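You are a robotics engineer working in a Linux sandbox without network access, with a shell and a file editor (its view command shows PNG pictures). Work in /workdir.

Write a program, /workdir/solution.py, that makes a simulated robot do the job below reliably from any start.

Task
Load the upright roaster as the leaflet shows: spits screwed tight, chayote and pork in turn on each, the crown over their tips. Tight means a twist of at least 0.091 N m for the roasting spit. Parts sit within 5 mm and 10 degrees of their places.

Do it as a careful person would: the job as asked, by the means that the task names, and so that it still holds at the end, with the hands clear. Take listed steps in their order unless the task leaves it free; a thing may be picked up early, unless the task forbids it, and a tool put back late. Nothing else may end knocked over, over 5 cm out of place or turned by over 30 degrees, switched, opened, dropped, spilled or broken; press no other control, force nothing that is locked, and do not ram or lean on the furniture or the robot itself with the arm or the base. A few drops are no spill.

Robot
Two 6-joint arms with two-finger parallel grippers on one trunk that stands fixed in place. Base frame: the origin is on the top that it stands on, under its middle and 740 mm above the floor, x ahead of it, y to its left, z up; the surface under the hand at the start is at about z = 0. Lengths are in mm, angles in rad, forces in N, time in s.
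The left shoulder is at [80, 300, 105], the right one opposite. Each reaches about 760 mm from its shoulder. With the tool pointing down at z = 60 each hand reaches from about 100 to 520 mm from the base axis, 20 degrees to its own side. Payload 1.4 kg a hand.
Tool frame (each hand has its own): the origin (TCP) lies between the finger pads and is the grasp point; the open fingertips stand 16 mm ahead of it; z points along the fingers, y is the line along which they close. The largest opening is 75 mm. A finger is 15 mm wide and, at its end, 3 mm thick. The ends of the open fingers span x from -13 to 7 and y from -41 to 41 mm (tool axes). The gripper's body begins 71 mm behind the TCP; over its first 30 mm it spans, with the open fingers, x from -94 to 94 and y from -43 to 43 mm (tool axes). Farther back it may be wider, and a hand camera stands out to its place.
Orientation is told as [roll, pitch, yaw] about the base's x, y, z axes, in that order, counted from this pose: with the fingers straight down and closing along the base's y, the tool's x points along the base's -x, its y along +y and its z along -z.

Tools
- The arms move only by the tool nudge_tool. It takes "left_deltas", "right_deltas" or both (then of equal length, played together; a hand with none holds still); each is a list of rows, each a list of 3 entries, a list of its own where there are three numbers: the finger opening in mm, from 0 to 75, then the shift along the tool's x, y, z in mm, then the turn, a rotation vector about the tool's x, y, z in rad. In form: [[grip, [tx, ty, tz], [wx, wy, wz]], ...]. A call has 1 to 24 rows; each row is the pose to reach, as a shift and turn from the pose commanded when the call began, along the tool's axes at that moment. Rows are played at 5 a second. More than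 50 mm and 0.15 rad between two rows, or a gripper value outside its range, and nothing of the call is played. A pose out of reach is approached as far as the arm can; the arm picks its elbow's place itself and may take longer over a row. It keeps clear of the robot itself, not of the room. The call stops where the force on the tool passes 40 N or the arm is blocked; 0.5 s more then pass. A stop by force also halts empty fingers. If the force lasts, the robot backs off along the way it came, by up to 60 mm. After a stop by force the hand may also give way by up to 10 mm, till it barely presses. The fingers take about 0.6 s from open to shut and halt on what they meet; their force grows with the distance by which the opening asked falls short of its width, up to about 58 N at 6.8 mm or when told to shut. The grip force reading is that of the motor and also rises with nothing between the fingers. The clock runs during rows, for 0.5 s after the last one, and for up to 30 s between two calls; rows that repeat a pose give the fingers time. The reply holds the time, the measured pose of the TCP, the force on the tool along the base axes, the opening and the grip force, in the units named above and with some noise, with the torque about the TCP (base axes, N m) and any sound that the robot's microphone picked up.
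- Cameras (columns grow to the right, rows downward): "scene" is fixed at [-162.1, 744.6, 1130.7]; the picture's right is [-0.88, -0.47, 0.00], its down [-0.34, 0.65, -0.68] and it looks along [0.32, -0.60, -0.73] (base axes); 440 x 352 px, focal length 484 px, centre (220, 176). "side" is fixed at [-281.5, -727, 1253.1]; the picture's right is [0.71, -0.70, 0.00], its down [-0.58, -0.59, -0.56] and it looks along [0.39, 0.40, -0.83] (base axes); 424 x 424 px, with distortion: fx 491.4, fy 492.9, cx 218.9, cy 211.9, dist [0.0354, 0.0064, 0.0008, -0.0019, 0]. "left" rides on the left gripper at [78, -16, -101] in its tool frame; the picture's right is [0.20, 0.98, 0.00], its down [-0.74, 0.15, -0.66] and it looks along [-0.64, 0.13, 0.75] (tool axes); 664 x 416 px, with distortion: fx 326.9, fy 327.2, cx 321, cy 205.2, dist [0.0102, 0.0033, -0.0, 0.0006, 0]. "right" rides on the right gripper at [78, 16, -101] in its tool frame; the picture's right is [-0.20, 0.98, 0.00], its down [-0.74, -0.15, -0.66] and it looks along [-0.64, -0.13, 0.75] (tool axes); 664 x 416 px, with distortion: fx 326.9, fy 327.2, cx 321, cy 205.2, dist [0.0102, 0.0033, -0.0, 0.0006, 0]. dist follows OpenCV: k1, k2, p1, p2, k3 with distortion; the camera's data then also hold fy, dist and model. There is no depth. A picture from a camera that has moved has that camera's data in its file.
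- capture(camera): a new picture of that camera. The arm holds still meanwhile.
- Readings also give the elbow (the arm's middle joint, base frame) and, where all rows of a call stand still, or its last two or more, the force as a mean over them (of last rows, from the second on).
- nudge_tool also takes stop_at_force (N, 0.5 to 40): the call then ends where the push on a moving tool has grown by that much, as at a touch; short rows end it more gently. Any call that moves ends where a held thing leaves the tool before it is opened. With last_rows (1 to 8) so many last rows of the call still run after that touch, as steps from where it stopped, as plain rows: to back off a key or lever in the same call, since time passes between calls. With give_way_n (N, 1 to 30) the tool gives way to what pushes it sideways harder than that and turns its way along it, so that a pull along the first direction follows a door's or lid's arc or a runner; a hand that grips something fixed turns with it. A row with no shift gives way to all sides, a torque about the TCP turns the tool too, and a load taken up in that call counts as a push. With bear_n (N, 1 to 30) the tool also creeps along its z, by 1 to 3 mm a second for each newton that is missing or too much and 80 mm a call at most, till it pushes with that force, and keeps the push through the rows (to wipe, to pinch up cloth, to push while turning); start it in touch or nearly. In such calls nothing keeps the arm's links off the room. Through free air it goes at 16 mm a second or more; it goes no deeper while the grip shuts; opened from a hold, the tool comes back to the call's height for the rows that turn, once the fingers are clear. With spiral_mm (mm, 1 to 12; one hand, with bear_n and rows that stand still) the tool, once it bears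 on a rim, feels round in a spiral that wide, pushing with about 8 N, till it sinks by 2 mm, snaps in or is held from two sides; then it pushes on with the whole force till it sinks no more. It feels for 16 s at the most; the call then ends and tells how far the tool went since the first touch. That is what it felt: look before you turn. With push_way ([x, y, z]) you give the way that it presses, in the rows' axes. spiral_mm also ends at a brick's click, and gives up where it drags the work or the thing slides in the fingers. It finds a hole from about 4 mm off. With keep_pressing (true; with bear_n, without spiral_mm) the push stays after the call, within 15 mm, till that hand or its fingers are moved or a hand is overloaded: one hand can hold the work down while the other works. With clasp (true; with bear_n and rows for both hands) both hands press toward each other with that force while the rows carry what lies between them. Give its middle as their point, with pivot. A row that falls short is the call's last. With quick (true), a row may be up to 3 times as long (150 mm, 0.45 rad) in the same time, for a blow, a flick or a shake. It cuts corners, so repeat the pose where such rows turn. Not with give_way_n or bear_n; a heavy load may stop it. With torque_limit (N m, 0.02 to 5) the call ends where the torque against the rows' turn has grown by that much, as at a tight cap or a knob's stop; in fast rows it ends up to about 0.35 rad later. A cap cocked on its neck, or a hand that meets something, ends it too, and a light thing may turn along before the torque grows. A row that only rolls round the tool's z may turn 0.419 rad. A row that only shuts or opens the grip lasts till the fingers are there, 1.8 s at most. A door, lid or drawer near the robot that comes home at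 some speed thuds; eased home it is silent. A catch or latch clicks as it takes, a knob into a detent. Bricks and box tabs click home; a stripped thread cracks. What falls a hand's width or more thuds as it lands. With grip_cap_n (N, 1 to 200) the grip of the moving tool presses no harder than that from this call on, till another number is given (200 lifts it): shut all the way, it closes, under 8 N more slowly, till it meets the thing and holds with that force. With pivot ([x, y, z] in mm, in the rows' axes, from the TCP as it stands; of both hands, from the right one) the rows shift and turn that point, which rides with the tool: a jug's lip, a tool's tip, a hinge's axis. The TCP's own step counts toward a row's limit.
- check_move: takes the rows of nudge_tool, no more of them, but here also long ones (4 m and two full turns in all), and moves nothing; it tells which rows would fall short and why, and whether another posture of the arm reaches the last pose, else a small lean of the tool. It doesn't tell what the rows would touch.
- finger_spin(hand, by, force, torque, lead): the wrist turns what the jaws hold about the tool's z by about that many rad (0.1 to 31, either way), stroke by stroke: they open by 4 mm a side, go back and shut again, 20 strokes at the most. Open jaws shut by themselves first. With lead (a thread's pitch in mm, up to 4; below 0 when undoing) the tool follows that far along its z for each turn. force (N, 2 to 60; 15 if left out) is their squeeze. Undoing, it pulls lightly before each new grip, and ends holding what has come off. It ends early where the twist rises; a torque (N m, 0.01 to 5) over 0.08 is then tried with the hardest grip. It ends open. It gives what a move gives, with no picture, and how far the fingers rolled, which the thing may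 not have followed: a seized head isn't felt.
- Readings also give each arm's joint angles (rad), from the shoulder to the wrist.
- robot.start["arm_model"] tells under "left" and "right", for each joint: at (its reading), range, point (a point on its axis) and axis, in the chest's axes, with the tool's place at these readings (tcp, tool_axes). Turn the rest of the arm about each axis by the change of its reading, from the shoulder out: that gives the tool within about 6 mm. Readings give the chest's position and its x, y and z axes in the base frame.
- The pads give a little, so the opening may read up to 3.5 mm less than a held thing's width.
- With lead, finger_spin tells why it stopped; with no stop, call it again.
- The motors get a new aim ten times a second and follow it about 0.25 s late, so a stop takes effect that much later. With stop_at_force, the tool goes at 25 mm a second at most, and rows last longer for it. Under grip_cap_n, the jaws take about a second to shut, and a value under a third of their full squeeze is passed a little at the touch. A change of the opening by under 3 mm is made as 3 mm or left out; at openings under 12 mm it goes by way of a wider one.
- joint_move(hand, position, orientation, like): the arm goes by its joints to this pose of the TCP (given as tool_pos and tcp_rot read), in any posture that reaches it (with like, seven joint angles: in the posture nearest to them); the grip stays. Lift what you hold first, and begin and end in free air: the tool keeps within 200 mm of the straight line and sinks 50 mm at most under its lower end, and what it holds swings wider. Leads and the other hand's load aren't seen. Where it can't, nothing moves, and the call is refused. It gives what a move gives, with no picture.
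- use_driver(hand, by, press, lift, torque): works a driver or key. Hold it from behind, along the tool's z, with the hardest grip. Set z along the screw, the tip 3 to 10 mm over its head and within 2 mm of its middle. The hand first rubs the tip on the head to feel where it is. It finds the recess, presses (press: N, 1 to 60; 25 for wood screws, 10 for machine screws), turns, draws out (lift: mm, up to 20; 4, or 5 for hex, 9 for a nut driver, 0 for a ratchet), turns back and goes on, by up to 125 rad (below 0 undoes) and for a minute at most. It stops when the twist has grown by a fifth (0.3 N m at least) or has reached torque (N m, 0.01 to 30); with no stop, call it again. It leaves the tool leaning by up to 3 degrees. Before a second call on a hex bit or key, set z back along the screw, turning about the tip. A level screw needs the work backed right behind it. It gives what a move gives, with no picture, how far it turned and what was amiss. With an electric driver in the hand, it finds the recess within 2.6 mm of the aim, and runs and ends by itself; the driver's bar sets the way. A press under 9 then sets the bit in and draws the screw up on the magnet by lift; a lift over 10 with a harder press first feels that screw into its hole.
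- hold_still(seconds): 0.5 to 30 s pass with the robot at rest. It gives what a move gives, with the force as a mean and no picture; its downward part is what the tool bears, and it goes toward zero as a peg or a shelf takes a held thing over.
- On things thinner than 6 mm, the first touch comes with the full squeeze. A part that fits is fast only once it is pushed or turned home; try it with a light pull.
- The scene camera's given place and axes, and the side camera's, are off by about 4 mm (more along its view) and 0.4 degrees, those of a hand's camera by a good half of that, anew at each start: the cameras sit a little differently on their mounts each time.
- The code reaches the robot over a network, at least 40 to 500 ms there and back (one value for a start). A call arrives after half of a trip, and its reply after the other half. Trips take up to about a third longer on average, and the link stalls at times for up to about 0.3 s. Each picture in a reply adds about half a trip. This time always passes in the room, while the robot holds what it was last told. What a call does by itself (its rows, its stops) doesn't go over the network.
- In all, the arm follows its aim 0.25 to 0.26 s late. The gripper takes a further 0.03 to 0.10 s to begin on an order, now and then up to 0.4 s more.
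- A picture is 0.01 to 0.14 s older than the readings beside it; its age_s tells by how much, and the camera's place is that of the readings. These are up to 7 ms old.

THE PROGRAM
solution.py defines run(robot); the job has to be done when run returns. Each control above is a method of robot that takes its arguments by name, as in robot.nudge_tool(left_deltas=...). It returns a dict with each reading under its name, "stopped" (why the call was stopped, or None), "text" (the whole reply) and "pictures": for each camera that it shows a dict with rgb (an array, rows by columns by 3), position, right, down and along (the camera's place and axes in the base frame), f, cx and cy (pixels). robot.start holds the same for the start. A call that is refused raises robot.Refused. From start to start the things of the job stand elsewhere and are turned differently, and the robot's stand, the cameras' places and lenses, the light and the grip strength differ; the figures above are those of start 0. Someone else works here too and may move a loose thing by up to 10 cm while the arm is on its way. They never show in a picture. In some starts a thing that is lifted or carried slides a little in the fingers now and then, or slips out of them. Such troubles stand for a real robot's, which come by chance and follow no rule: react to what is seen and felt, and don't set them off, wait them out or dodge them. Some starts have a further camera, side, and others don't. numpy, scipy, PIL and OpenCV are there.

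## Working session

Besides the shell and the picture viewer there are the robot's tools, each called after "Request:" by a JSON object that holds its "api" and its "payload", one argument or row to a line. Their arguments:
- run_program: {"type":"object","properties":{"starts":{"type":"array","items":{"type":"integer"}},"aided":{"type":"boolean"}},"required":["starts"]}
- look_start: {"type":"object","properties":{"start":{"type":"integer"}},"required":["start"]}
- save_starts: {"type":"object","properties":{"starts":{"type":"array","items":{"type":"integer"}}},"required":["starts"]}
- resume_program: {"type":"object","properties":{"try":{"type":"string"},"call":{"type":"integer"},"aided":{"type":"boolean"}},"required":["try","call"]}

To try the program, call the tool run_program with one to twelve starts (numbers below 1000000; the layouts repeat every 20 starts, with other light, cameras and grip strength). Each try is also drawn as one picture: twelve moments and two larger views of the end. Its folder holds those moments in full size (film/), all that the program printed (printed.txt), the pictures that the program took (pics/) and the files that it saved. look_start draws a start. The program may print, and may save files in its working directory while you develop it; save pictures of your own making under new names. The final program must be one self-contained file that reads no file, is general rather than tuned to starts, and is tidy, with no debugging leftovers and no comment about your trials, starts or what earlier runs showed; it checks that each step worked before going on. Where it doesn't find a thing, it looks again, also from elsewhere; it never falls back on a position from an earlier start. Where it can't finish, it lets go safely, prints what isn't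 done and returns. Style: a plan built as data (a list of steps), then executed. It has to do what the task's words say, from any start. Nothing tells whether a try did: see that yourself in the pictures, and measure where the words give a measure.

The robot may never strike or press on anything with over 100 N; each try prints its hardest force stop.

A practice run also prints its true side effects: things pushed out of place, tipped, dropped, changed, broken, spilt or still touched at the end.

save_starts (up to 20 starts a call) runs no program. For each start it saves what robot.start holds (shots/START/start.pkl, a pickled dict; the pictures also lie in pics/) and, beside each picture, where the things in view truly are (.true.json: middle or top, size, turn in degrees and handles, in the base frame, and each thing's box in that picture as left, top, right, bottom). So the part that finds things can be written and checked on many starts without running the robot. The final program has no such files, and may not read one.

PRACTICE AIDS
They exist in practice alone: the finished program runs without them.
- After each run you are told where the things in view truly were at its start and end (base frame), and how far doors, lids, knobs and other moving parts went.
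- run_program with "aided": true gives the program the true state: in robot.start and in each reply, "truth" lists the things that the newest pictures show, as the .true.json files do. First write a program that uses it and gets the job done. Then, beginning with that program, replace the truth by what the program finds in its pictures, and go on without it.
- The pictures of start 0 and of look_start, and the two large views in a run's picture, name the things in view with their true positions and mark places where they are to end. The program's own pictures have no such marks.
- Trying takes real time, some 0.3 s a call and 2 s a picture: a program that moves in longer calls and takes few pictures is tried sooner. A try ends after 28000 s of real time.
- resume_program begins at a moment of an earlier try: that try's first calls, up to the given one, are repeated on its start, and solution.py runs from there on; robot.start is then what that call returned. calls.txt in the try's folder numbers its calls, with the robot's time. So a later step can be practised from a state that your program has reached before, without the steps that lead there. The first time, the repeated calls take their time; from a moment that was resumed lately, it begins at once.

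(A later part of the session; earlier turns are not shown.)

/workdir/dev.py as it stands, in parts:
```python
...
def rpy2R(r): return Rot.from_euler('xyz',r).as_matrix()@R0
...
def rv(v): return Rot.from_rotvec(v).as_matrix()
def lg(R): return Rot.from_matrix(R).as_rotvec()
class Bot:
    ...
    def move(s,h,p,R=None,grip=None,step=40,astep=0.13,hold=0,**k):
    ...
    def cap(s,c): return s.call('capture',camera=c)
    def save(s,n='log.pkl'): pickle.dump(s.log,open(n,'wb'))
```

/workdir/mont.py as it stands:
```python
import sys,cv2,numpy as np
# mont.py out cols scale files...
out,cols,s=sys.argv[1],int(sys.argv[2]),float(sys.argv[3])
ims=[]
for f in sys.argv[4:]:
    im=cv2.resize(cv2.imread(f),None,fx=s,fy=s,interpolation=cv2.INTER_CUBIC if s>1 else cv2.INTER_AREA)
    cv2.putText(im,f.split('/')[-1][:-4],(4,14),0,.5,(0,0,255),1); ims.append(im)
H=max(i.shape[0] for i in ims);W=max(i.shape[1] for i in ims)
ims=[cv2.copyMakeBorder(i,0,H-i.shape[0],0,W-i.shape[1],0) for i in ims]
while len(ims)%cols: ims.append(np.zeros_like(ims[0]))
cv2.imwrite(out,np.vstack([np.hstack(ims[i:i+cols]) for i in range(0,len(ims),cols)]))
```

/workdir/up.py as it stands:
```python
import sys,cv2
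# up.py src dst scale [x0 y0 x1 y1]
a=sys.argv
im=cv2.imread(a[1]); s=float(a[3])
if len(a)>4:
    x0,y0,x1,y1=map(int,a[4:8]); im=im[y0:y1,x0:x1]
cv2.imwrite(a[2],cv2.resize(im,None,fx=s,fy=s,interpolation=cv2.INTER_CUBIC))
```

View /workdir/v/a.png

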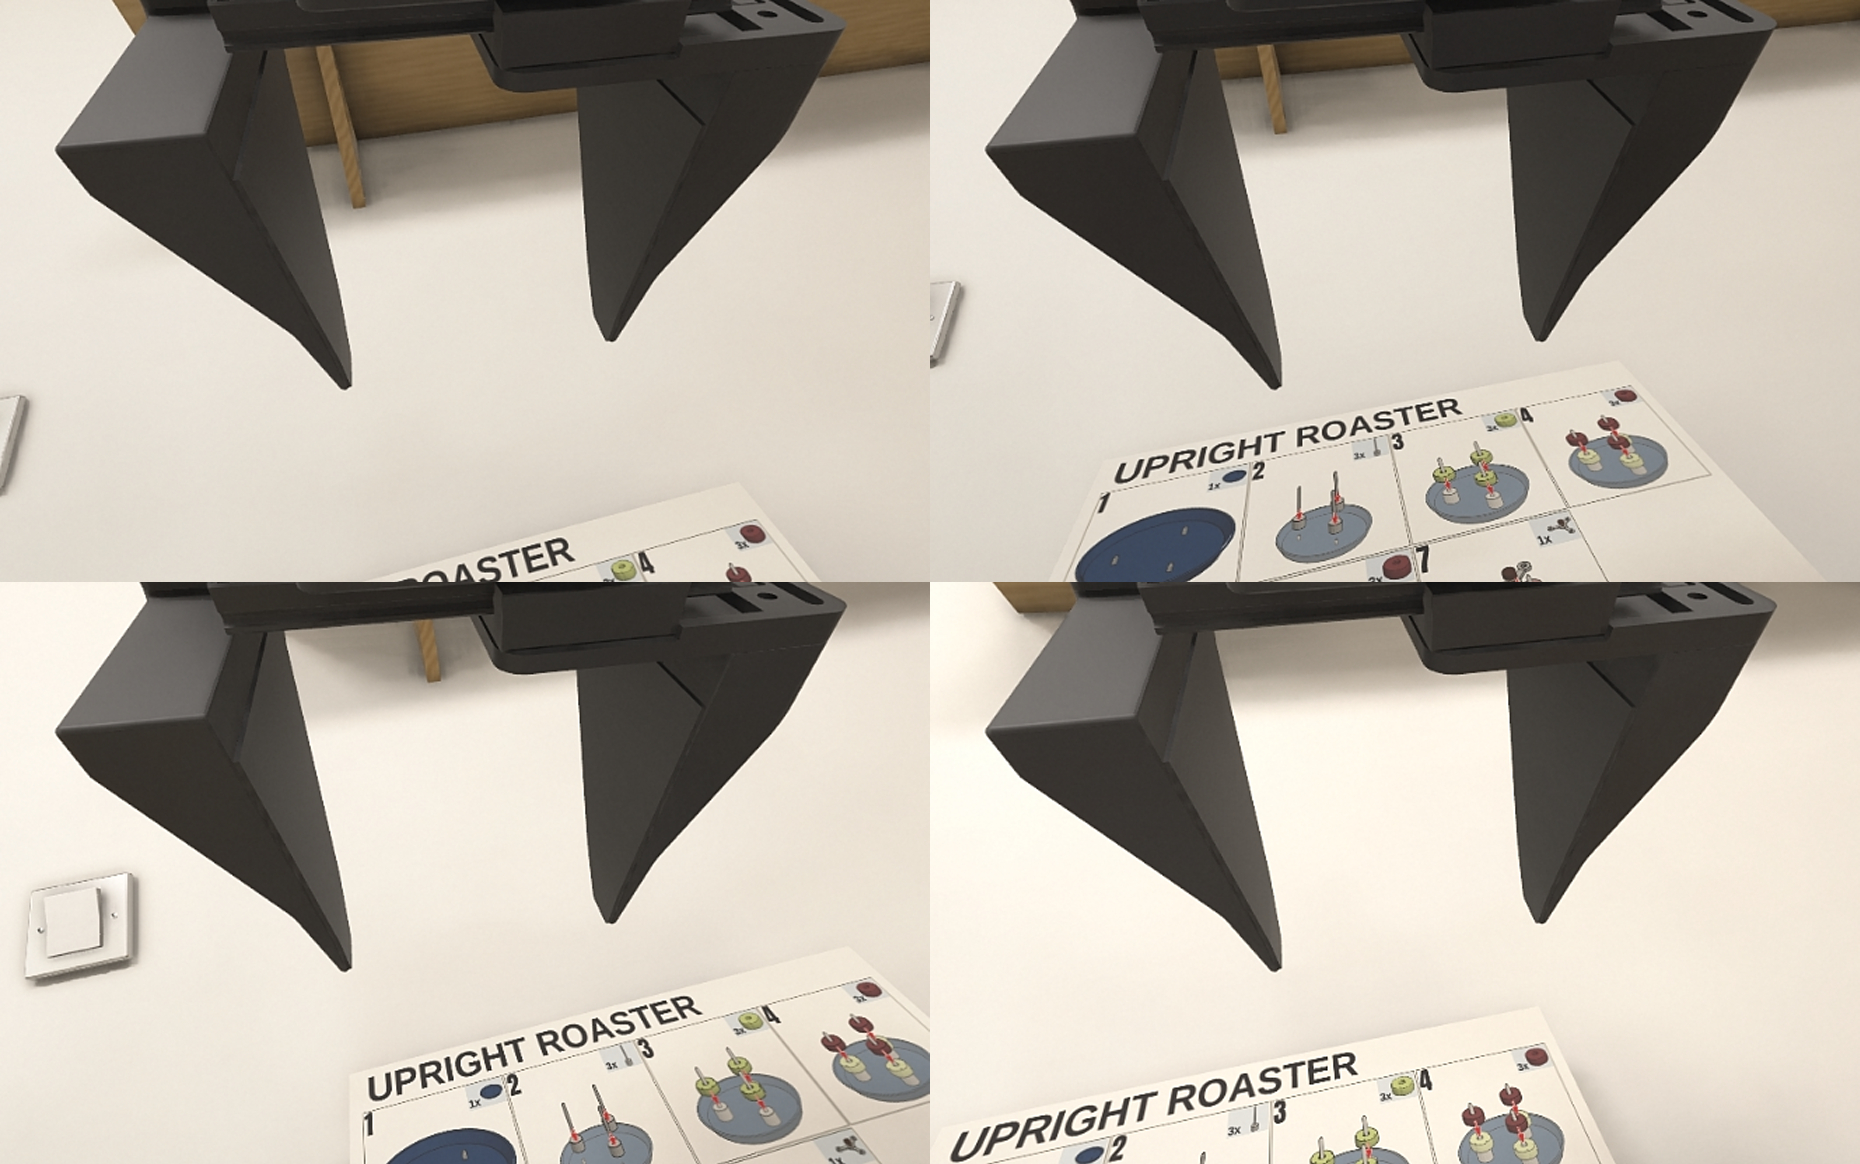

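View /workdir/v/b.png

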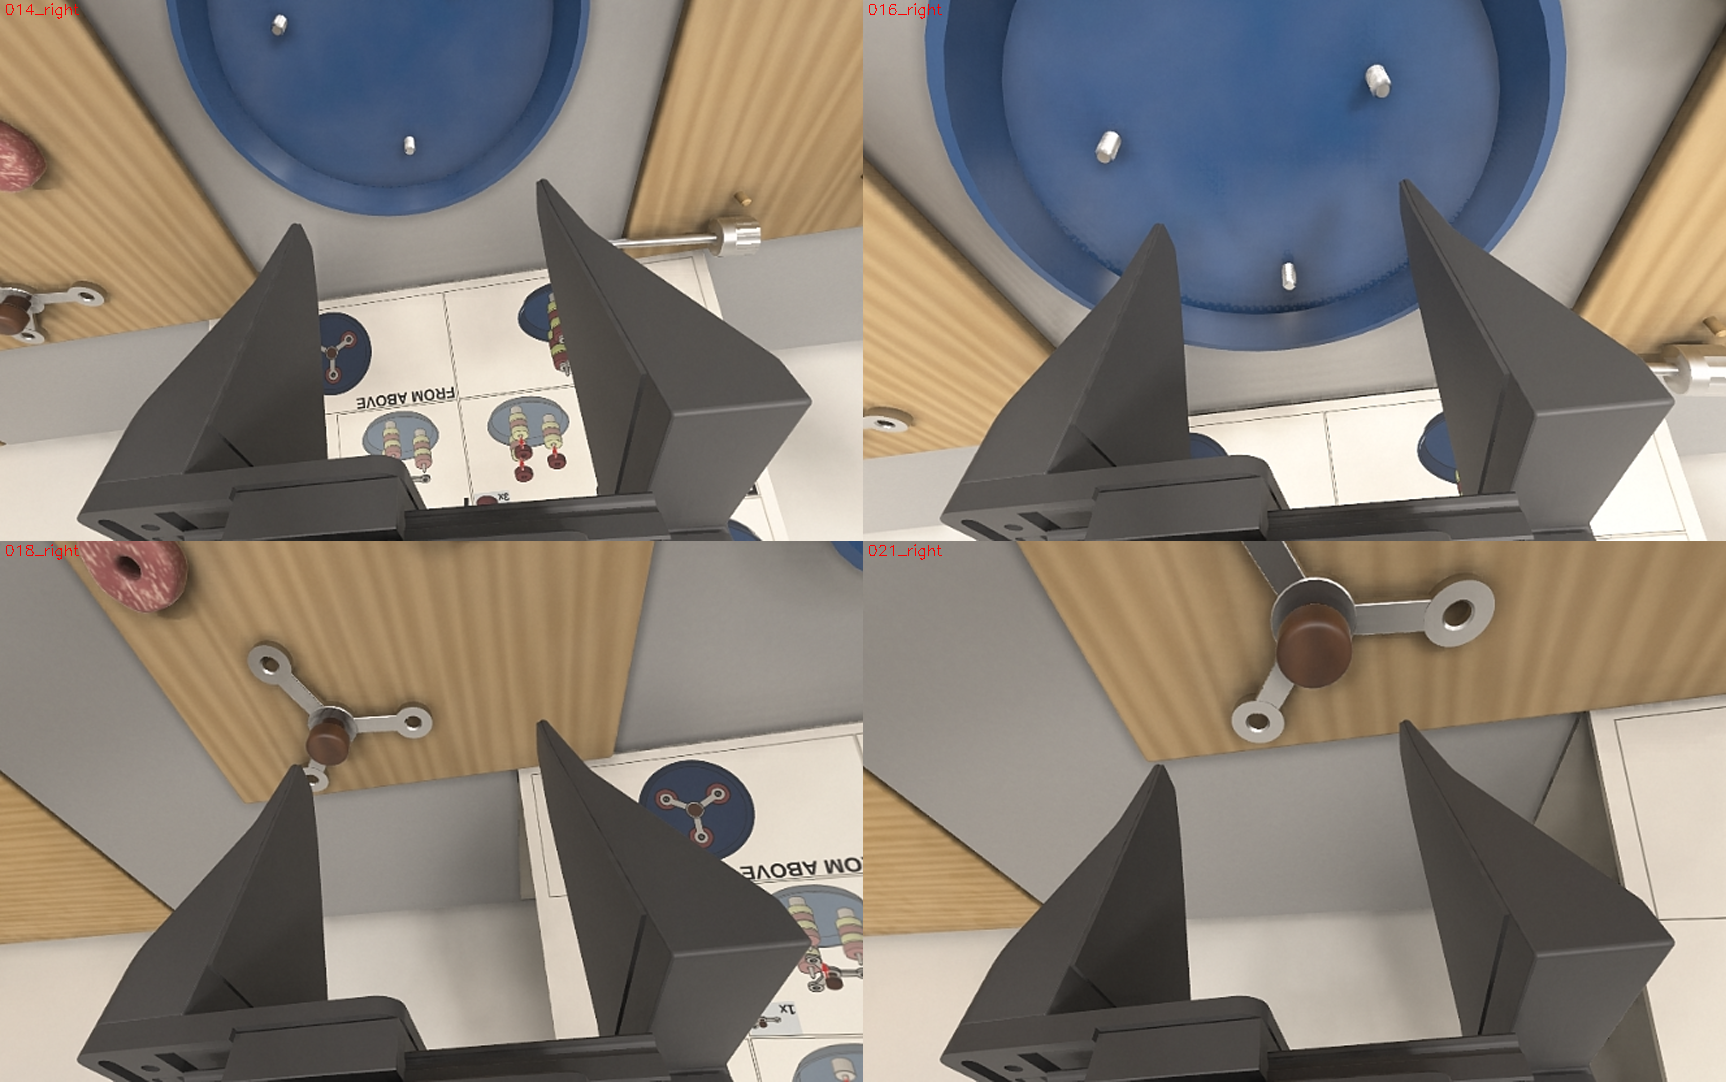

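View /workdir/v/c.png

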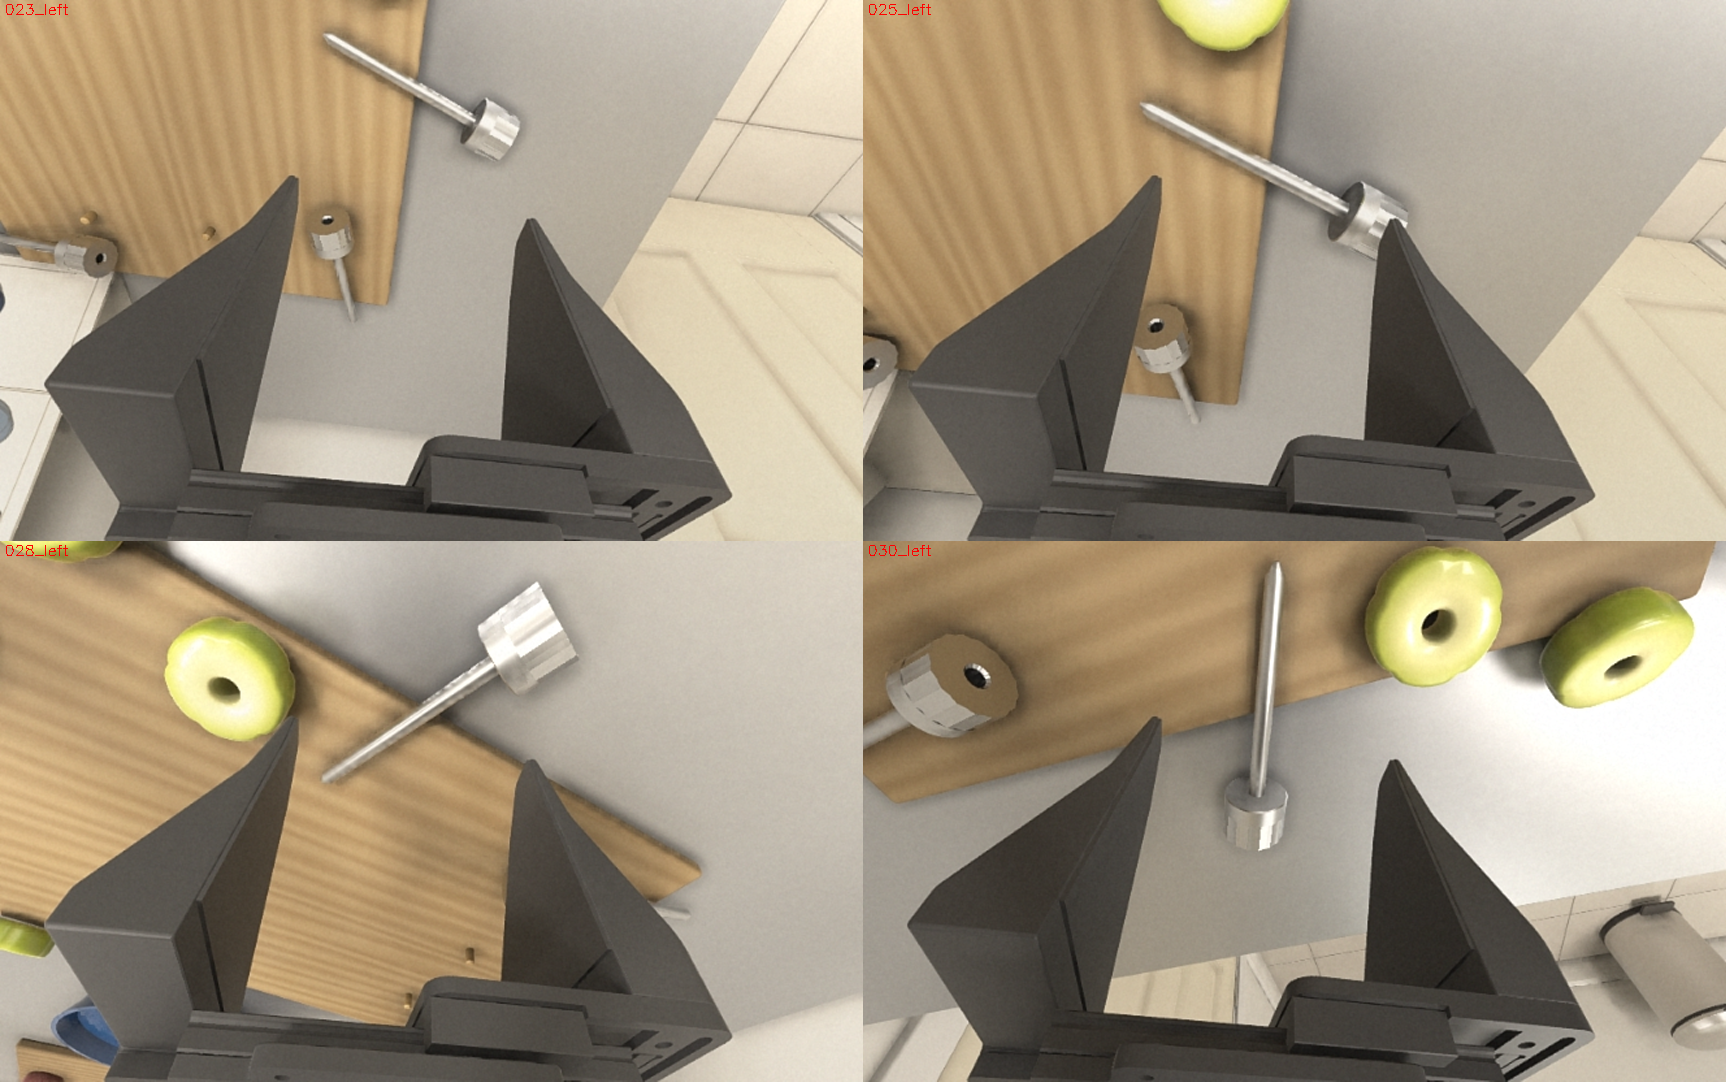

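```bash
cd /workdir
cat >> dev.py <<'E'

J=[0,1,3,4,5,6]
class Arm:
    def __init__(s,m,chest=(0,0,105.)):
        s.at=np.array(m['at'])[J]; s.rng=np.array(m['range'])[J]
        s.pt=np.array(m['point'])[J]+chest; ax=np.array(m['axis'])[J]; s.ax=ax/np.linalg.norm(ax,axis=1)[:,None]
        s.tcp=np.array(m['tcp'])+chest
        u,_,vt=np.linalg.svd(np.array(m['tool_axes']).T); s.R=u@vt
    def fk(s,q,jac=False):
        R=np.eye(3); t=np.zeros(3); A=[];P=[]
        for i in range(6):
            A.append(R@s.ax[i]);P.append(R@s.pt[i]+t)
            Ri=rv(s.ax[i]*(q[i]-s.at[i])); t=t+R@(s.pt[i]-Ri@s.pt[i]); R=R@Ri
        p=R@s.tcp+t; R=R@s.R
        if not jac: return p,R
        A=np.array(A);P=np.array(P)
        return p,R,np.vstack([np.cross(A,p-P).T,A.T]),A,P
    def ik(s,p,R,q):
        q=np.array(q,float)
        for _ in range(60):
            a,B,Jm,_,_=s.fk(q,True)
            e=np.r_[p-a,200*lg(R@B.T)]; Jm=Jm.copy(); Jm[3:]*=200
            d=np.linalg.solve(Jm.T@Jm+4*np.eye(6),Jm.T@e)
            d*=min(1,.4/(np.abs(d).max()+1e-9))
            q=np.clip(q+d,s.rng[:,0],s.rng[:,1])
            if np.abs(d).max()<1e-6: break
        return q,np.linalg.norm(e)
class Cam:
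    def __init__(s,p):
        s.rgb=p['rgb']; s.t=np.array(p['position'],float)
        u,_,vt=np.linalg.svd(np.array([p['right'],p['down'],p['along']]).T); s.R=u@vt
        s.K=np.array([[p['f'],0,p['cx']],[0,p.get('fy',p['f']),p['cy']],[0,0,1.]]); s.dist=np.array(p.get('dist',np.zeros(5)),float)
    def proj(s,P,R=None,t=None):
        R=s.R if R is None else R; t=s.t if t is None else t
        c=(np.asarray(P,float)-t)@R; x=c[...,0]/c[...,2]; y=c[...,1]/c[...,2]; r=x*x+y*y
        k1,k2,p1,p2,k3=s.dist; g=1+r*(k1+r*(k2+r*k3))
        return np.stack([s.K[0,0]*(x*g+2*p1*x*y+p2*(r+2*x*x))+s.K[0,2],s.K[1,1]*(y*g+p1*(r+2*y*y)+2*p2*x*y)+s.K[1,2]],-1)
    def rayc(s,uv):
        n=cv2.undistortPoints(np.asarray(uv,float).reshape(-1,1,2),s.K,s.dist).reshape(-1,2)
        return np.c_[n,np.ones(len(n))]
    def hit(s,uv,z):
        d=s.rayc(uv)@s.R.T; return s.t+d*((z-s.t[2])/d[:,2])[:,None]
E
cat > solution.py <<'E'
import sys,os
sys.path.insert(0,'/workdir')
from dev import *
def run(robot):
    b=Bot(robot)
    T=robot.start['truth']; foot=np.array([t for t in T if t['name']=='roaster foot'][0]['centre'])
    rng=np.random.default_rng(1)
    b.cmds=[]
    try:
      for h,sg in(('left',1),('right',-1)):
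        A=Arm(robot.start['arm_model'][h]); q=np.array(b.last[h+'_joint angles'])[J]
        home=b.cmd[h]
        b.move(h,[250,sg*300,150],rpy2R([0,0,0]))
        n=0
        while n<22:
            az=np.arctan2(foot[1]-sg*300,foot[0]-60)
            R=rv([0,0,az+rng.uniform(-.3,.3)])@rpy2R([rng.uniform(-.3,.3),rng.uniform(-.5,.3),0])@rv([0,0,rng.uniform(-1.6,1.6)])
            d=rng.uniform(180,330); los=R@np.array([-.42,0,.9])
            cam=foot-los*d+rng.uniform(-20,20,3); p=cam-R@np.array([78,0,-101])
            if p[2]<60 or p[0]>440 or cam[2]<100: continue
            q2,e=A.ik(p,R,q)
            if e>.1 or (q2-A.rng[:,0]).min()<.03 or (A.rng[:,1]-q2).min()<.03: continue
            q=q2; n+=1
            b.move(h,p,R,hold=1); b.log.append(('cmd',{'h':h,'q':q},b.last)); b.cap(h)
            if n%3==0:
                b.move(h,p+rng.uniform(-12,12,3),R); b.move(h,p,R,hold=1); b.log.append(('cmd',{'h':h,'q':q},b.last)); b.cap(h)
        b.move(h,[250,sg*330,150],rpy2R([0,0,0]))
    finally:
        b.save()
E
```

```text
(no output)
```

Request:
{"api": "run_program", "payload": {
  "starts": [5,4,11],
  "aided": true
}}

```text
start 5: the program ran to its end; ended at 159 s after 134 calls; force stops 0; side effects: none; picture: runs/003_start5/film.png
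truly, at the start (base frame, mm): roaster foot middle [344.0, -45.0, 11.0], turned -90.0 degrees; chayote round middle [306.0, 239.0, 19.0], turned -34.0 degrees; pork round middle [151.0, -244.0, 9.0], turned 165.0 degrees; chayote round middle [303.0, 359.0, 19.0], turned 160.0 degrees; pork round middle [324.0, -260.0, 19.0], turned -90.0 degrees; chayote round middle [206.0, 257.0, 19.0], turned 180.0 degrees; pork round middle [277.0, -200.0, 19.0], turned 110.0 degrees; chayote round middle [182.0, 340.0, 14.0], turned -111.0 degrees; pork round middle [324.0, -340.0, 19.0], turned -90.0 degrees; chayote round middle [172.0, 123.0, 9.0], turned -156.0 degrees; pork round middle [176.0, -388.0, 9.0], turned -41.0 degrees; chayote round middle [280.0, 92.0, 16.0], turned -65.0 degrees; pork round middle [324.0, -420.0, 19.0], turned -90.0 degrees; roaster crown middle [443.0, -387.0, 25.0], turned -18.0 degrees; roasting spit middle [540.0, 341.0, 15.0], turned -17.0 degrees; roasting spit middle [395.0, 205.0, 20.0], turned 171.0 degrees
truly, at the end (base frame, mm): roaster foot middle [344.0, -45.0, 11.0], turned -90.0 degrees; chayote round middle [306.0, 239.0, 19.0], turned -34.0 degrees; pork round middle [151.0, -244.0, 9.0], turned 165.0 degrees; chayote round middle [303.0, 359.0, 19.0], turned 160.0 degrees; pork round middle [324.0, -260.0, 19.0], turned -90.0 degrees; chayote round middle [206.0, 257.0, 19.0], turned 180.0 degrees; pork round middle [277.0, -200.0, 19.0], turned 110.0 degrees; chayote round middle [182.0, 340.0, 14.0], turned -111.0 degrees; pork round middle [324.0, -340.0, 19.0], turned -90.0 degrees; chayote round middle [172.0, 123.0, 9.0], turned -156.0 degrees; pork round middle [176.0, -388.0, 9.0], turned -41.0 degrees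; chayote round middle [280.0, 92.0, 16.0], turned -65.0 degrees; pork round middle [324.0, -420.0, 19.0], turned -90.0 degrees; roaster crown middle [443.0, -387.0, 25.0], turned -18.0 degrees; roasting spit middle [540.0, 341.0, 15.0], turned -17.0 degrees; roasting spit middle [395.0, 205.0, 20.0], turned 171.0 degrees

start 4: the program ran to its end; ended at 158 s after 134 calls; force stops 0; side effects: none; picture: runs/003_start4/film.png
truly, at the start (base frame, mm): roaster foot middle [344.0, 55.0, 11.0], turned -90.0 degrees; chayote round middle [244.0, 430.0, 19.0], turned -90.0 degrees; pork round middle [262.0, -122.0, 19.0], turned -23.0 degrees; chayote round middle [307.0, 433.0, 19.0], turned 28.0 degrees; pork round middle [324.0, -160.0, 19.0], turned -90.0 degrees; chayote round middle [167.0, 191.0, 9.0], turned -58.0 degrees; pork round middle [189.0, -156.0, 15.0], turned -58.0 degrees; chayote round middle [148.0, 299.0, 9.0], turned -25.0 degrees; pork round middle [324.0, -240.0, 19.0], turned -90.0 degrees; chayote round middle [176.0, 460.0, 9.0], turned -155.0 degrees; pork round middle [184.0, -256.0, 14.0], turned -8.0 degrees; chayote round middle [256.0, 235.0, 19.0], turned -130.0 degrees; pork round middle [390.0, -333.0, 19.0], turned -123.0 degrees; roaster crown middle [422.0, -167.0, 25.0], turned -96.0 degrees; roasting spit middle [533.0, 296.0, 17.0], turned -1.0 degrees; roasting spit middle [400.0, 367.0, 20.0], turned 2.0 degrees
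truly, at the end (base frame, mm): roaster foot middle [344.0, 55.0, 11.0], turned -90.0 degrees; chayote round middle [244.0, 430.0, 19.0], turned -90.0 degrees; pork round middle [262.0, -122.0, 19.0], turned -23.0 degrees; chayote round middle [307.0, 433.0, 19.0], turned 28.0 degrees; pork round middle [324.0, -160.0, 19.0], turned -90.0 degrees; chayote round middle [167.0, 191.0, 9.0], turned -58.0 degrees; pork round middle [189.0, -156.0, 15.0], turned -58.0 degrees; chayote round middle [148.0, 299.0, 9.0], turned -25.0 degrees; pork round middle [324.0, -240.0, 19.0], turned -90.0 degrees; chayote round middle [176.0, 460.0, 9.0], turned -155.0 degrees; pork round middle [184.0, -256.0, 14.0], turned -8.0 degrees; chayote round middle [256.0, 235.0, 19.0], turned -130.0 degrees; pork round middle [390.0, -333.0, 19.0], turned -123.0 degrees; roaster crown middle [422.0, -167.0, 25.0], turned -96.0 degrees; roasting spit middle [533.0, 296.0, 17.0], turned -1.0 degrees; roasting spit middle [400.0, 367.0, 20.0], turned 2.0 degrees

start 11: the program ran to its end; ended at 168 s after 134 calls; force stops 0; side effects: none; picture: runs/003_start11/film.png
truly, at the start (base frame, mm): roaster foot middle [344.0, -45.0, 11.0], turned -90.0 degrees; chayote round middle [165.0, 272.0, 9.0], turned 57.0 degrees; pork round middle [244.0, -203.0, 19.0], turned 176.0 degrees; chayote round middle [254.0, 337.0, 19.0], turned 175.0 degrees; pork round middle [327.0, -278.0, 19.0], turned -78.0 degrees; chayote round middle [233.0, 266.0, 19.0], turned -6.0 degrees; pork round middle [164.0, -231.0, 9.0], turned -33.0 degrees; chayote round middle [320.0, 262.0, 19.0], turned 12.0 degrees; pork round middle [346.0, -350.0, 19.0], turned 120.0 degrees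; chayote round middle [178.0, 139.0, 9.0], turned -35.0 degrees; pork round middle [161.0, -323.0, 9.0], turned 45.0 degrees; chayote round middle [252.0, 136.0, 19.0], turned 104.0 degrees; pork round middle [421.0, -446.0, 19.0], turned -48.0 degrees; roaster crown middle [443.0, -285.0, 25.0], turned 92.0 degrees; roasting spit middle [514.0, 330.0, 14.0], turned 160.0 degrees; roasting spit middle [396.0, 273.0, 20.0], turned -165.0 degrees
truly, at the end (base frame, mm): roaster foot middle [344.0, -45.0, 11.0], turned -90.0 degrees; chayote round middle [165.0, 272.0, 9.0], turned 57.0 degrees; pork round middle [244.0, -203.0, 19.0], turned 176.0 degrees; chayote round middle [254.0, 337.0, 19.0], turned 175.0 degrees; pork round middle [327.0, -278.0, 19.0], turned -78.0 degrees; chayote round middle [233.0, 266.0, 19.0], turned -6.0 degrees; pork round middle [164.0, -231.0, 9.0], turned -33.0 degrees; chayote round middle [320.0, 262.0, 19.0], turned 12.0 degrees; pork round middle [346.0, -350.0, 19.0], turned 120.0 degrees; chayote round middle [178.0, 139.0, 9.0], turned -35.0 degrees; pork round middle [161.0, -323.0, 9.0], turned 45.0 degrees; chayote round middle [252.0, 136.0, 19.0], turned 104.0 degrees; pork round middle [421.0, -446.0, 19.0], turned -48.0 degrees; roaster crown middle [443.0, -285.0, 25.0], turned 92.0 degrees; roasting spit middle [514.0, 330.0, 14.0], turned 160.0 degrees; roasting spit middle [396.0, 273.0, 20.0], turned -165.0 degrees
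```

```bash
cd /workdir; P=runs/003_start5/pics; python3 mont.py v/a.png 5 0.5 $(ls $P/*_left.png | sed -n 2,11p) $(ls $P/*_right.png | sed -n 2,11p)
```

```text
(no output)
```

View /workdir/v/a.png

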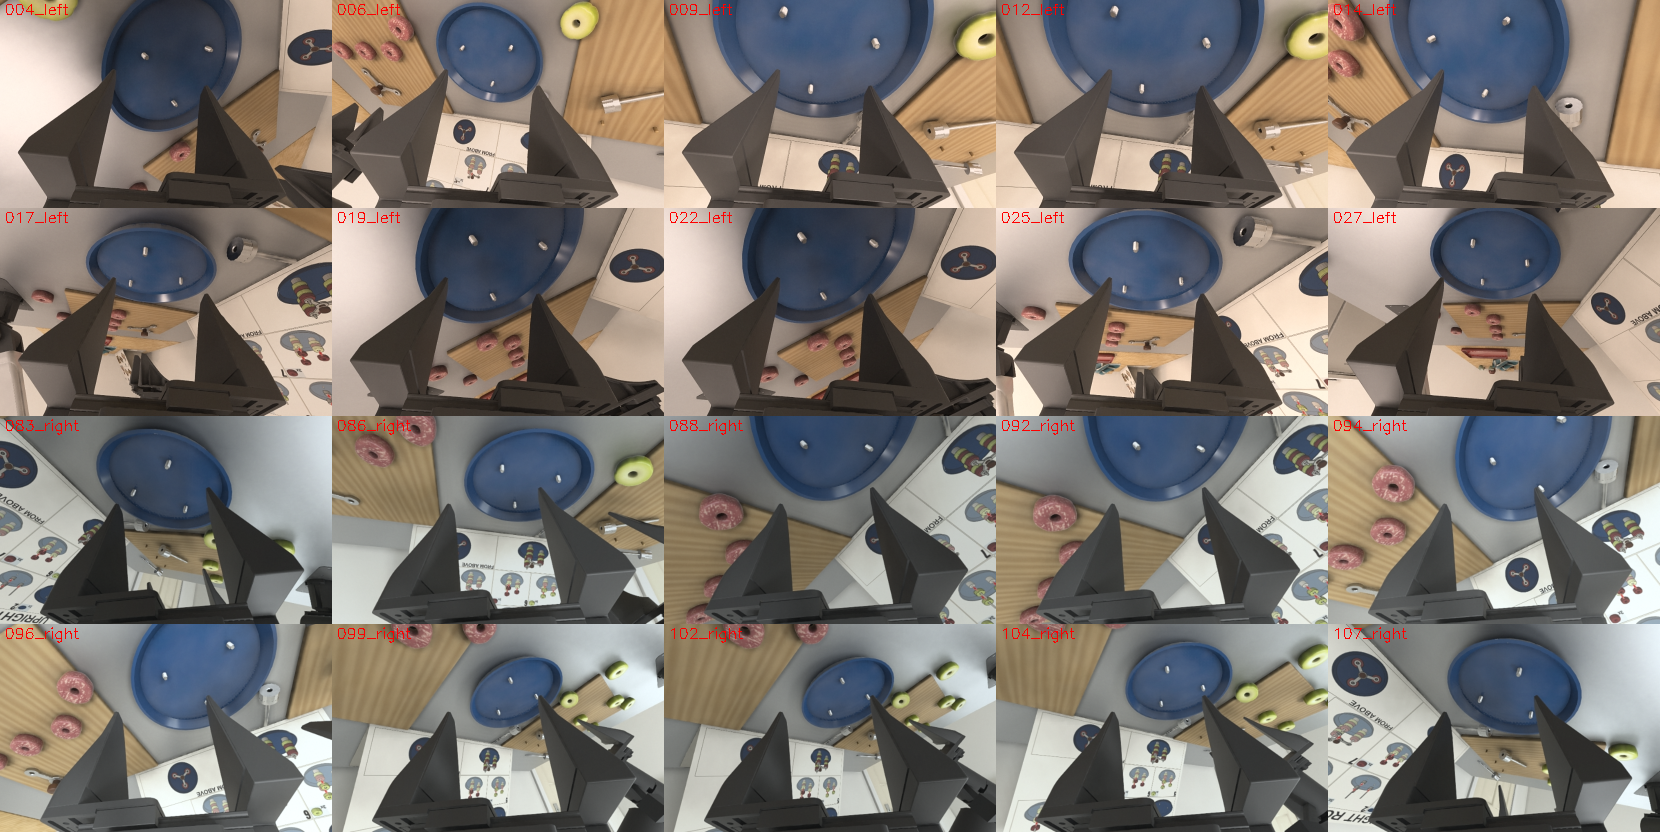

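```bash
cd /workdir; cat > cal.py <<'E'
from dev import *
import sys
from scipy.optimize import least_squares
from scipy import ndimage as ni
def shots(run):
    L=pickle.load(open(f'runs/{run}/log.pkl','rb')); out=[]; last=None;cmd=None
    for n,k,o in L:
        if n=='cmd': cmd=k['q']
        elif n=='capture': out.append(dict(h=k['camera'],pic=o['pictures'][k['camera']],r=last,cmd=cmd,truth=o.get('truth')))
        elif 'left_tool_pos' in o: last=o
    return L[0][2],out
def feats(c,foot):
    im=c.rgb.astype(np.float32); g=cv2.GaussianBlur(im,(0,0),.8)
    bl=np.log((g[...,2]+8)/(g[...,0]+8))
    uv=c.proj(foot); 
    m=(bl>.25).astype(np.uint8); m=cv2.morphologyEx(m,cv2.MORPH_OPEN,np.ones((5,5),np.uint8))
    n,lab,st,ce=cv2.connectedComponentsWithStats(m); i=1+np.argmax(st[1:,4])
    inn=np.median(bl[lab==i]); 
    m=(bl>max(.12,inn*.35)).astype(np.uint8); m=cv2.morphologyEx(m,cv2.MORPH_OPEN,np.ones((3,3),np.uint8))
    n,lab2,st,ce=cv2.connectedComponentsWithStats(m); i=np.bincount(lab2[lab==i])[1:].argmax()+1
    m=(lab2==i).astype(np.uint8)
    cs,_=cv2.findContours(m,cv2.RETR_EXTERNAL,cv2.CHAIN_APPROX_NONE); C=max(cs,key=len)[:,0].astype(float)
    hull=cv2.convexHull(C.astype(np.float32))
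    keep=np.array([abs(cv2.pointPolygonTest(hull,tuple(p),True))<2 for p in C])&(C[:,0]>5)&(C[:,1]>5)&(C[:,0]<658)&(C[:,1]<410)
    S=ni.gaussian_filter1d(C,5,axis=0,mode='wrap'); T=np.roll(S,-1,0)-np.roll(S,1,0); N=np.c_[-T[:,1],T[:,0]]; N/=np.linalg.norm(N,axis=1)[:,None]
    if ((C-C.mean(0))*N).sum()<0: N=-N
    P=S[keep][::4];N=N[keep][::4]; s=np.arange(-5,5.01,.25)
    X=(P[:,None]+N[:,None]*s[:,None]).astype(np.float32)
    pr=cv2.remap(im,X[...,0],X[...,1],cv2.INTER_LINEAR).mean(2)
    d=ni.gaussian_filter1d(pr,2.5,axis=1,order=1); k=d[:,6:-6].argmax(1)+6; r=np.arange(len(k))
    off=.5*(d[r,k-1]-d[r,k+1])/(d[r,k-1]-2*d[r,k]+d[r,k+1]-1e-9)
    ok=(d[r,k]>2)&(abs(off)<1)
    E=(P+N*(s[k]+off*.25)[:,None])[ok]
    full=np.zeros_like(m); cv2.drawContours(full,[C.astype(np.int32)],-1,1,-1)
    n,lab,st,ce=cv2.connectedComponentsWithStats((full&(bl<inn*.55)).astype(np.uint8))
    studs=[ce[i] for i in range(1,n) if 25<st[i,4]<900 and g[lab==i].mean(1).max()>130]
    return E,np.array(studs).reshape(-1,2)
if __name__=='__main__':
  for run in sys.argv[1:]:
    st,S=shots(run); f=[t for t in st['truth'] if t['name']=='roaster foot'][0]; foot=np.array(f['centre']); yaw=np.radians(f['yaw'])
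    out=[]
    for s in S:
        c=Cam(s['pic']); E,U=feats(c,foot)
        out.append(dict(h=s['h'],E=E,U=U,r=s['r'],cmd=s['cmd'],pic={k:v for k,v in s['pic'].items()}))
    pickle.dump((st,foot,yaw,out),open(f'v/f_{run}.pkl','wb'))
    for o in out[:3]:
        c=Cam(o['pic']); H=c.hit(o['U'],11)-foot; print(np.round(np.degrees(np.arctan2(H[:,1],H[:,0]))),np.round(np.hypot(H[:,0],H[:,1]),1),len(o['E']))
    print([len(o['U']) for o in out])
E
python3 cal.py 003_start5 003_start4 003_start11
```

```text
[ -17.  122. -106.] [69.9 36.  69.8] 109
[ 110. -106.   -6.] [42.9 54.  68.3] 85
[-114.  116.   -5.] [55.5 47.5 61.4] 116
[3, 3, 3, 3, 5, 3, 2, 2, 3, 3, 6, 6, 2, 2, 3, 3, 3, 2, 1, 1, 4, 3, 3, 3, 3, 3, 5, 3, 2, 3, 4, 3, 4, 3, 3, 2, 2, 3, 3, 4, 4, 2, 3, 3, 2, 3, 3, 5, 4, 2, 3, 3, 3, 2, 3, 4, 3, 2]
[ 120.   -6. -117.] [48.5 55.3 56.6] 125
[-117.  119.  -49.   -4.] [54.4 49.3 99.  54.8] 88
[-119.  117.  -50.   -2.   11.] [53.3 52.  95.3 55.8 92.1] 140
[3, 4, 5, 5, 5, 3, 3, 3, 5, 3, 4, 3, 4, 3, 3, 2, 6, 4, 3, 3, 3, 3, 3, 4, 4, 3, 3, 3, 3, 4, 3, 3, 4, 2, 7, 3, 4, 3, 5, 4, 4, 4, 3, 2, 1, 3, 3, 3, 4, 4, 5, 2, 3, 4, 3, 5, 4, 4]
[ -22.  129. -107.] [71.9 36.7 78.8] 101
[ 111. -102.  -49.  -10.   -7.] [ 38.8  61.  120.2  74.1 118.9] 92
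[123.  -8.] [47.1 62.3] 132
[3, 5, 2, 2, 6, 6, 2, 2, 4, 4, 5, 4, 2, 2, 3, 3, 4, 2, 2, 1, 3, 4, 3, 2, 4, 3, 4, 5, 2, 3, 5, 4, 4, 4, 3, 3, 3, 2, 3, 5, 5, 3, 4, 2, 2, 3, 2, 5, 4, 3, 3, 2, 2, 2, 3, 3, 2, 1]
```

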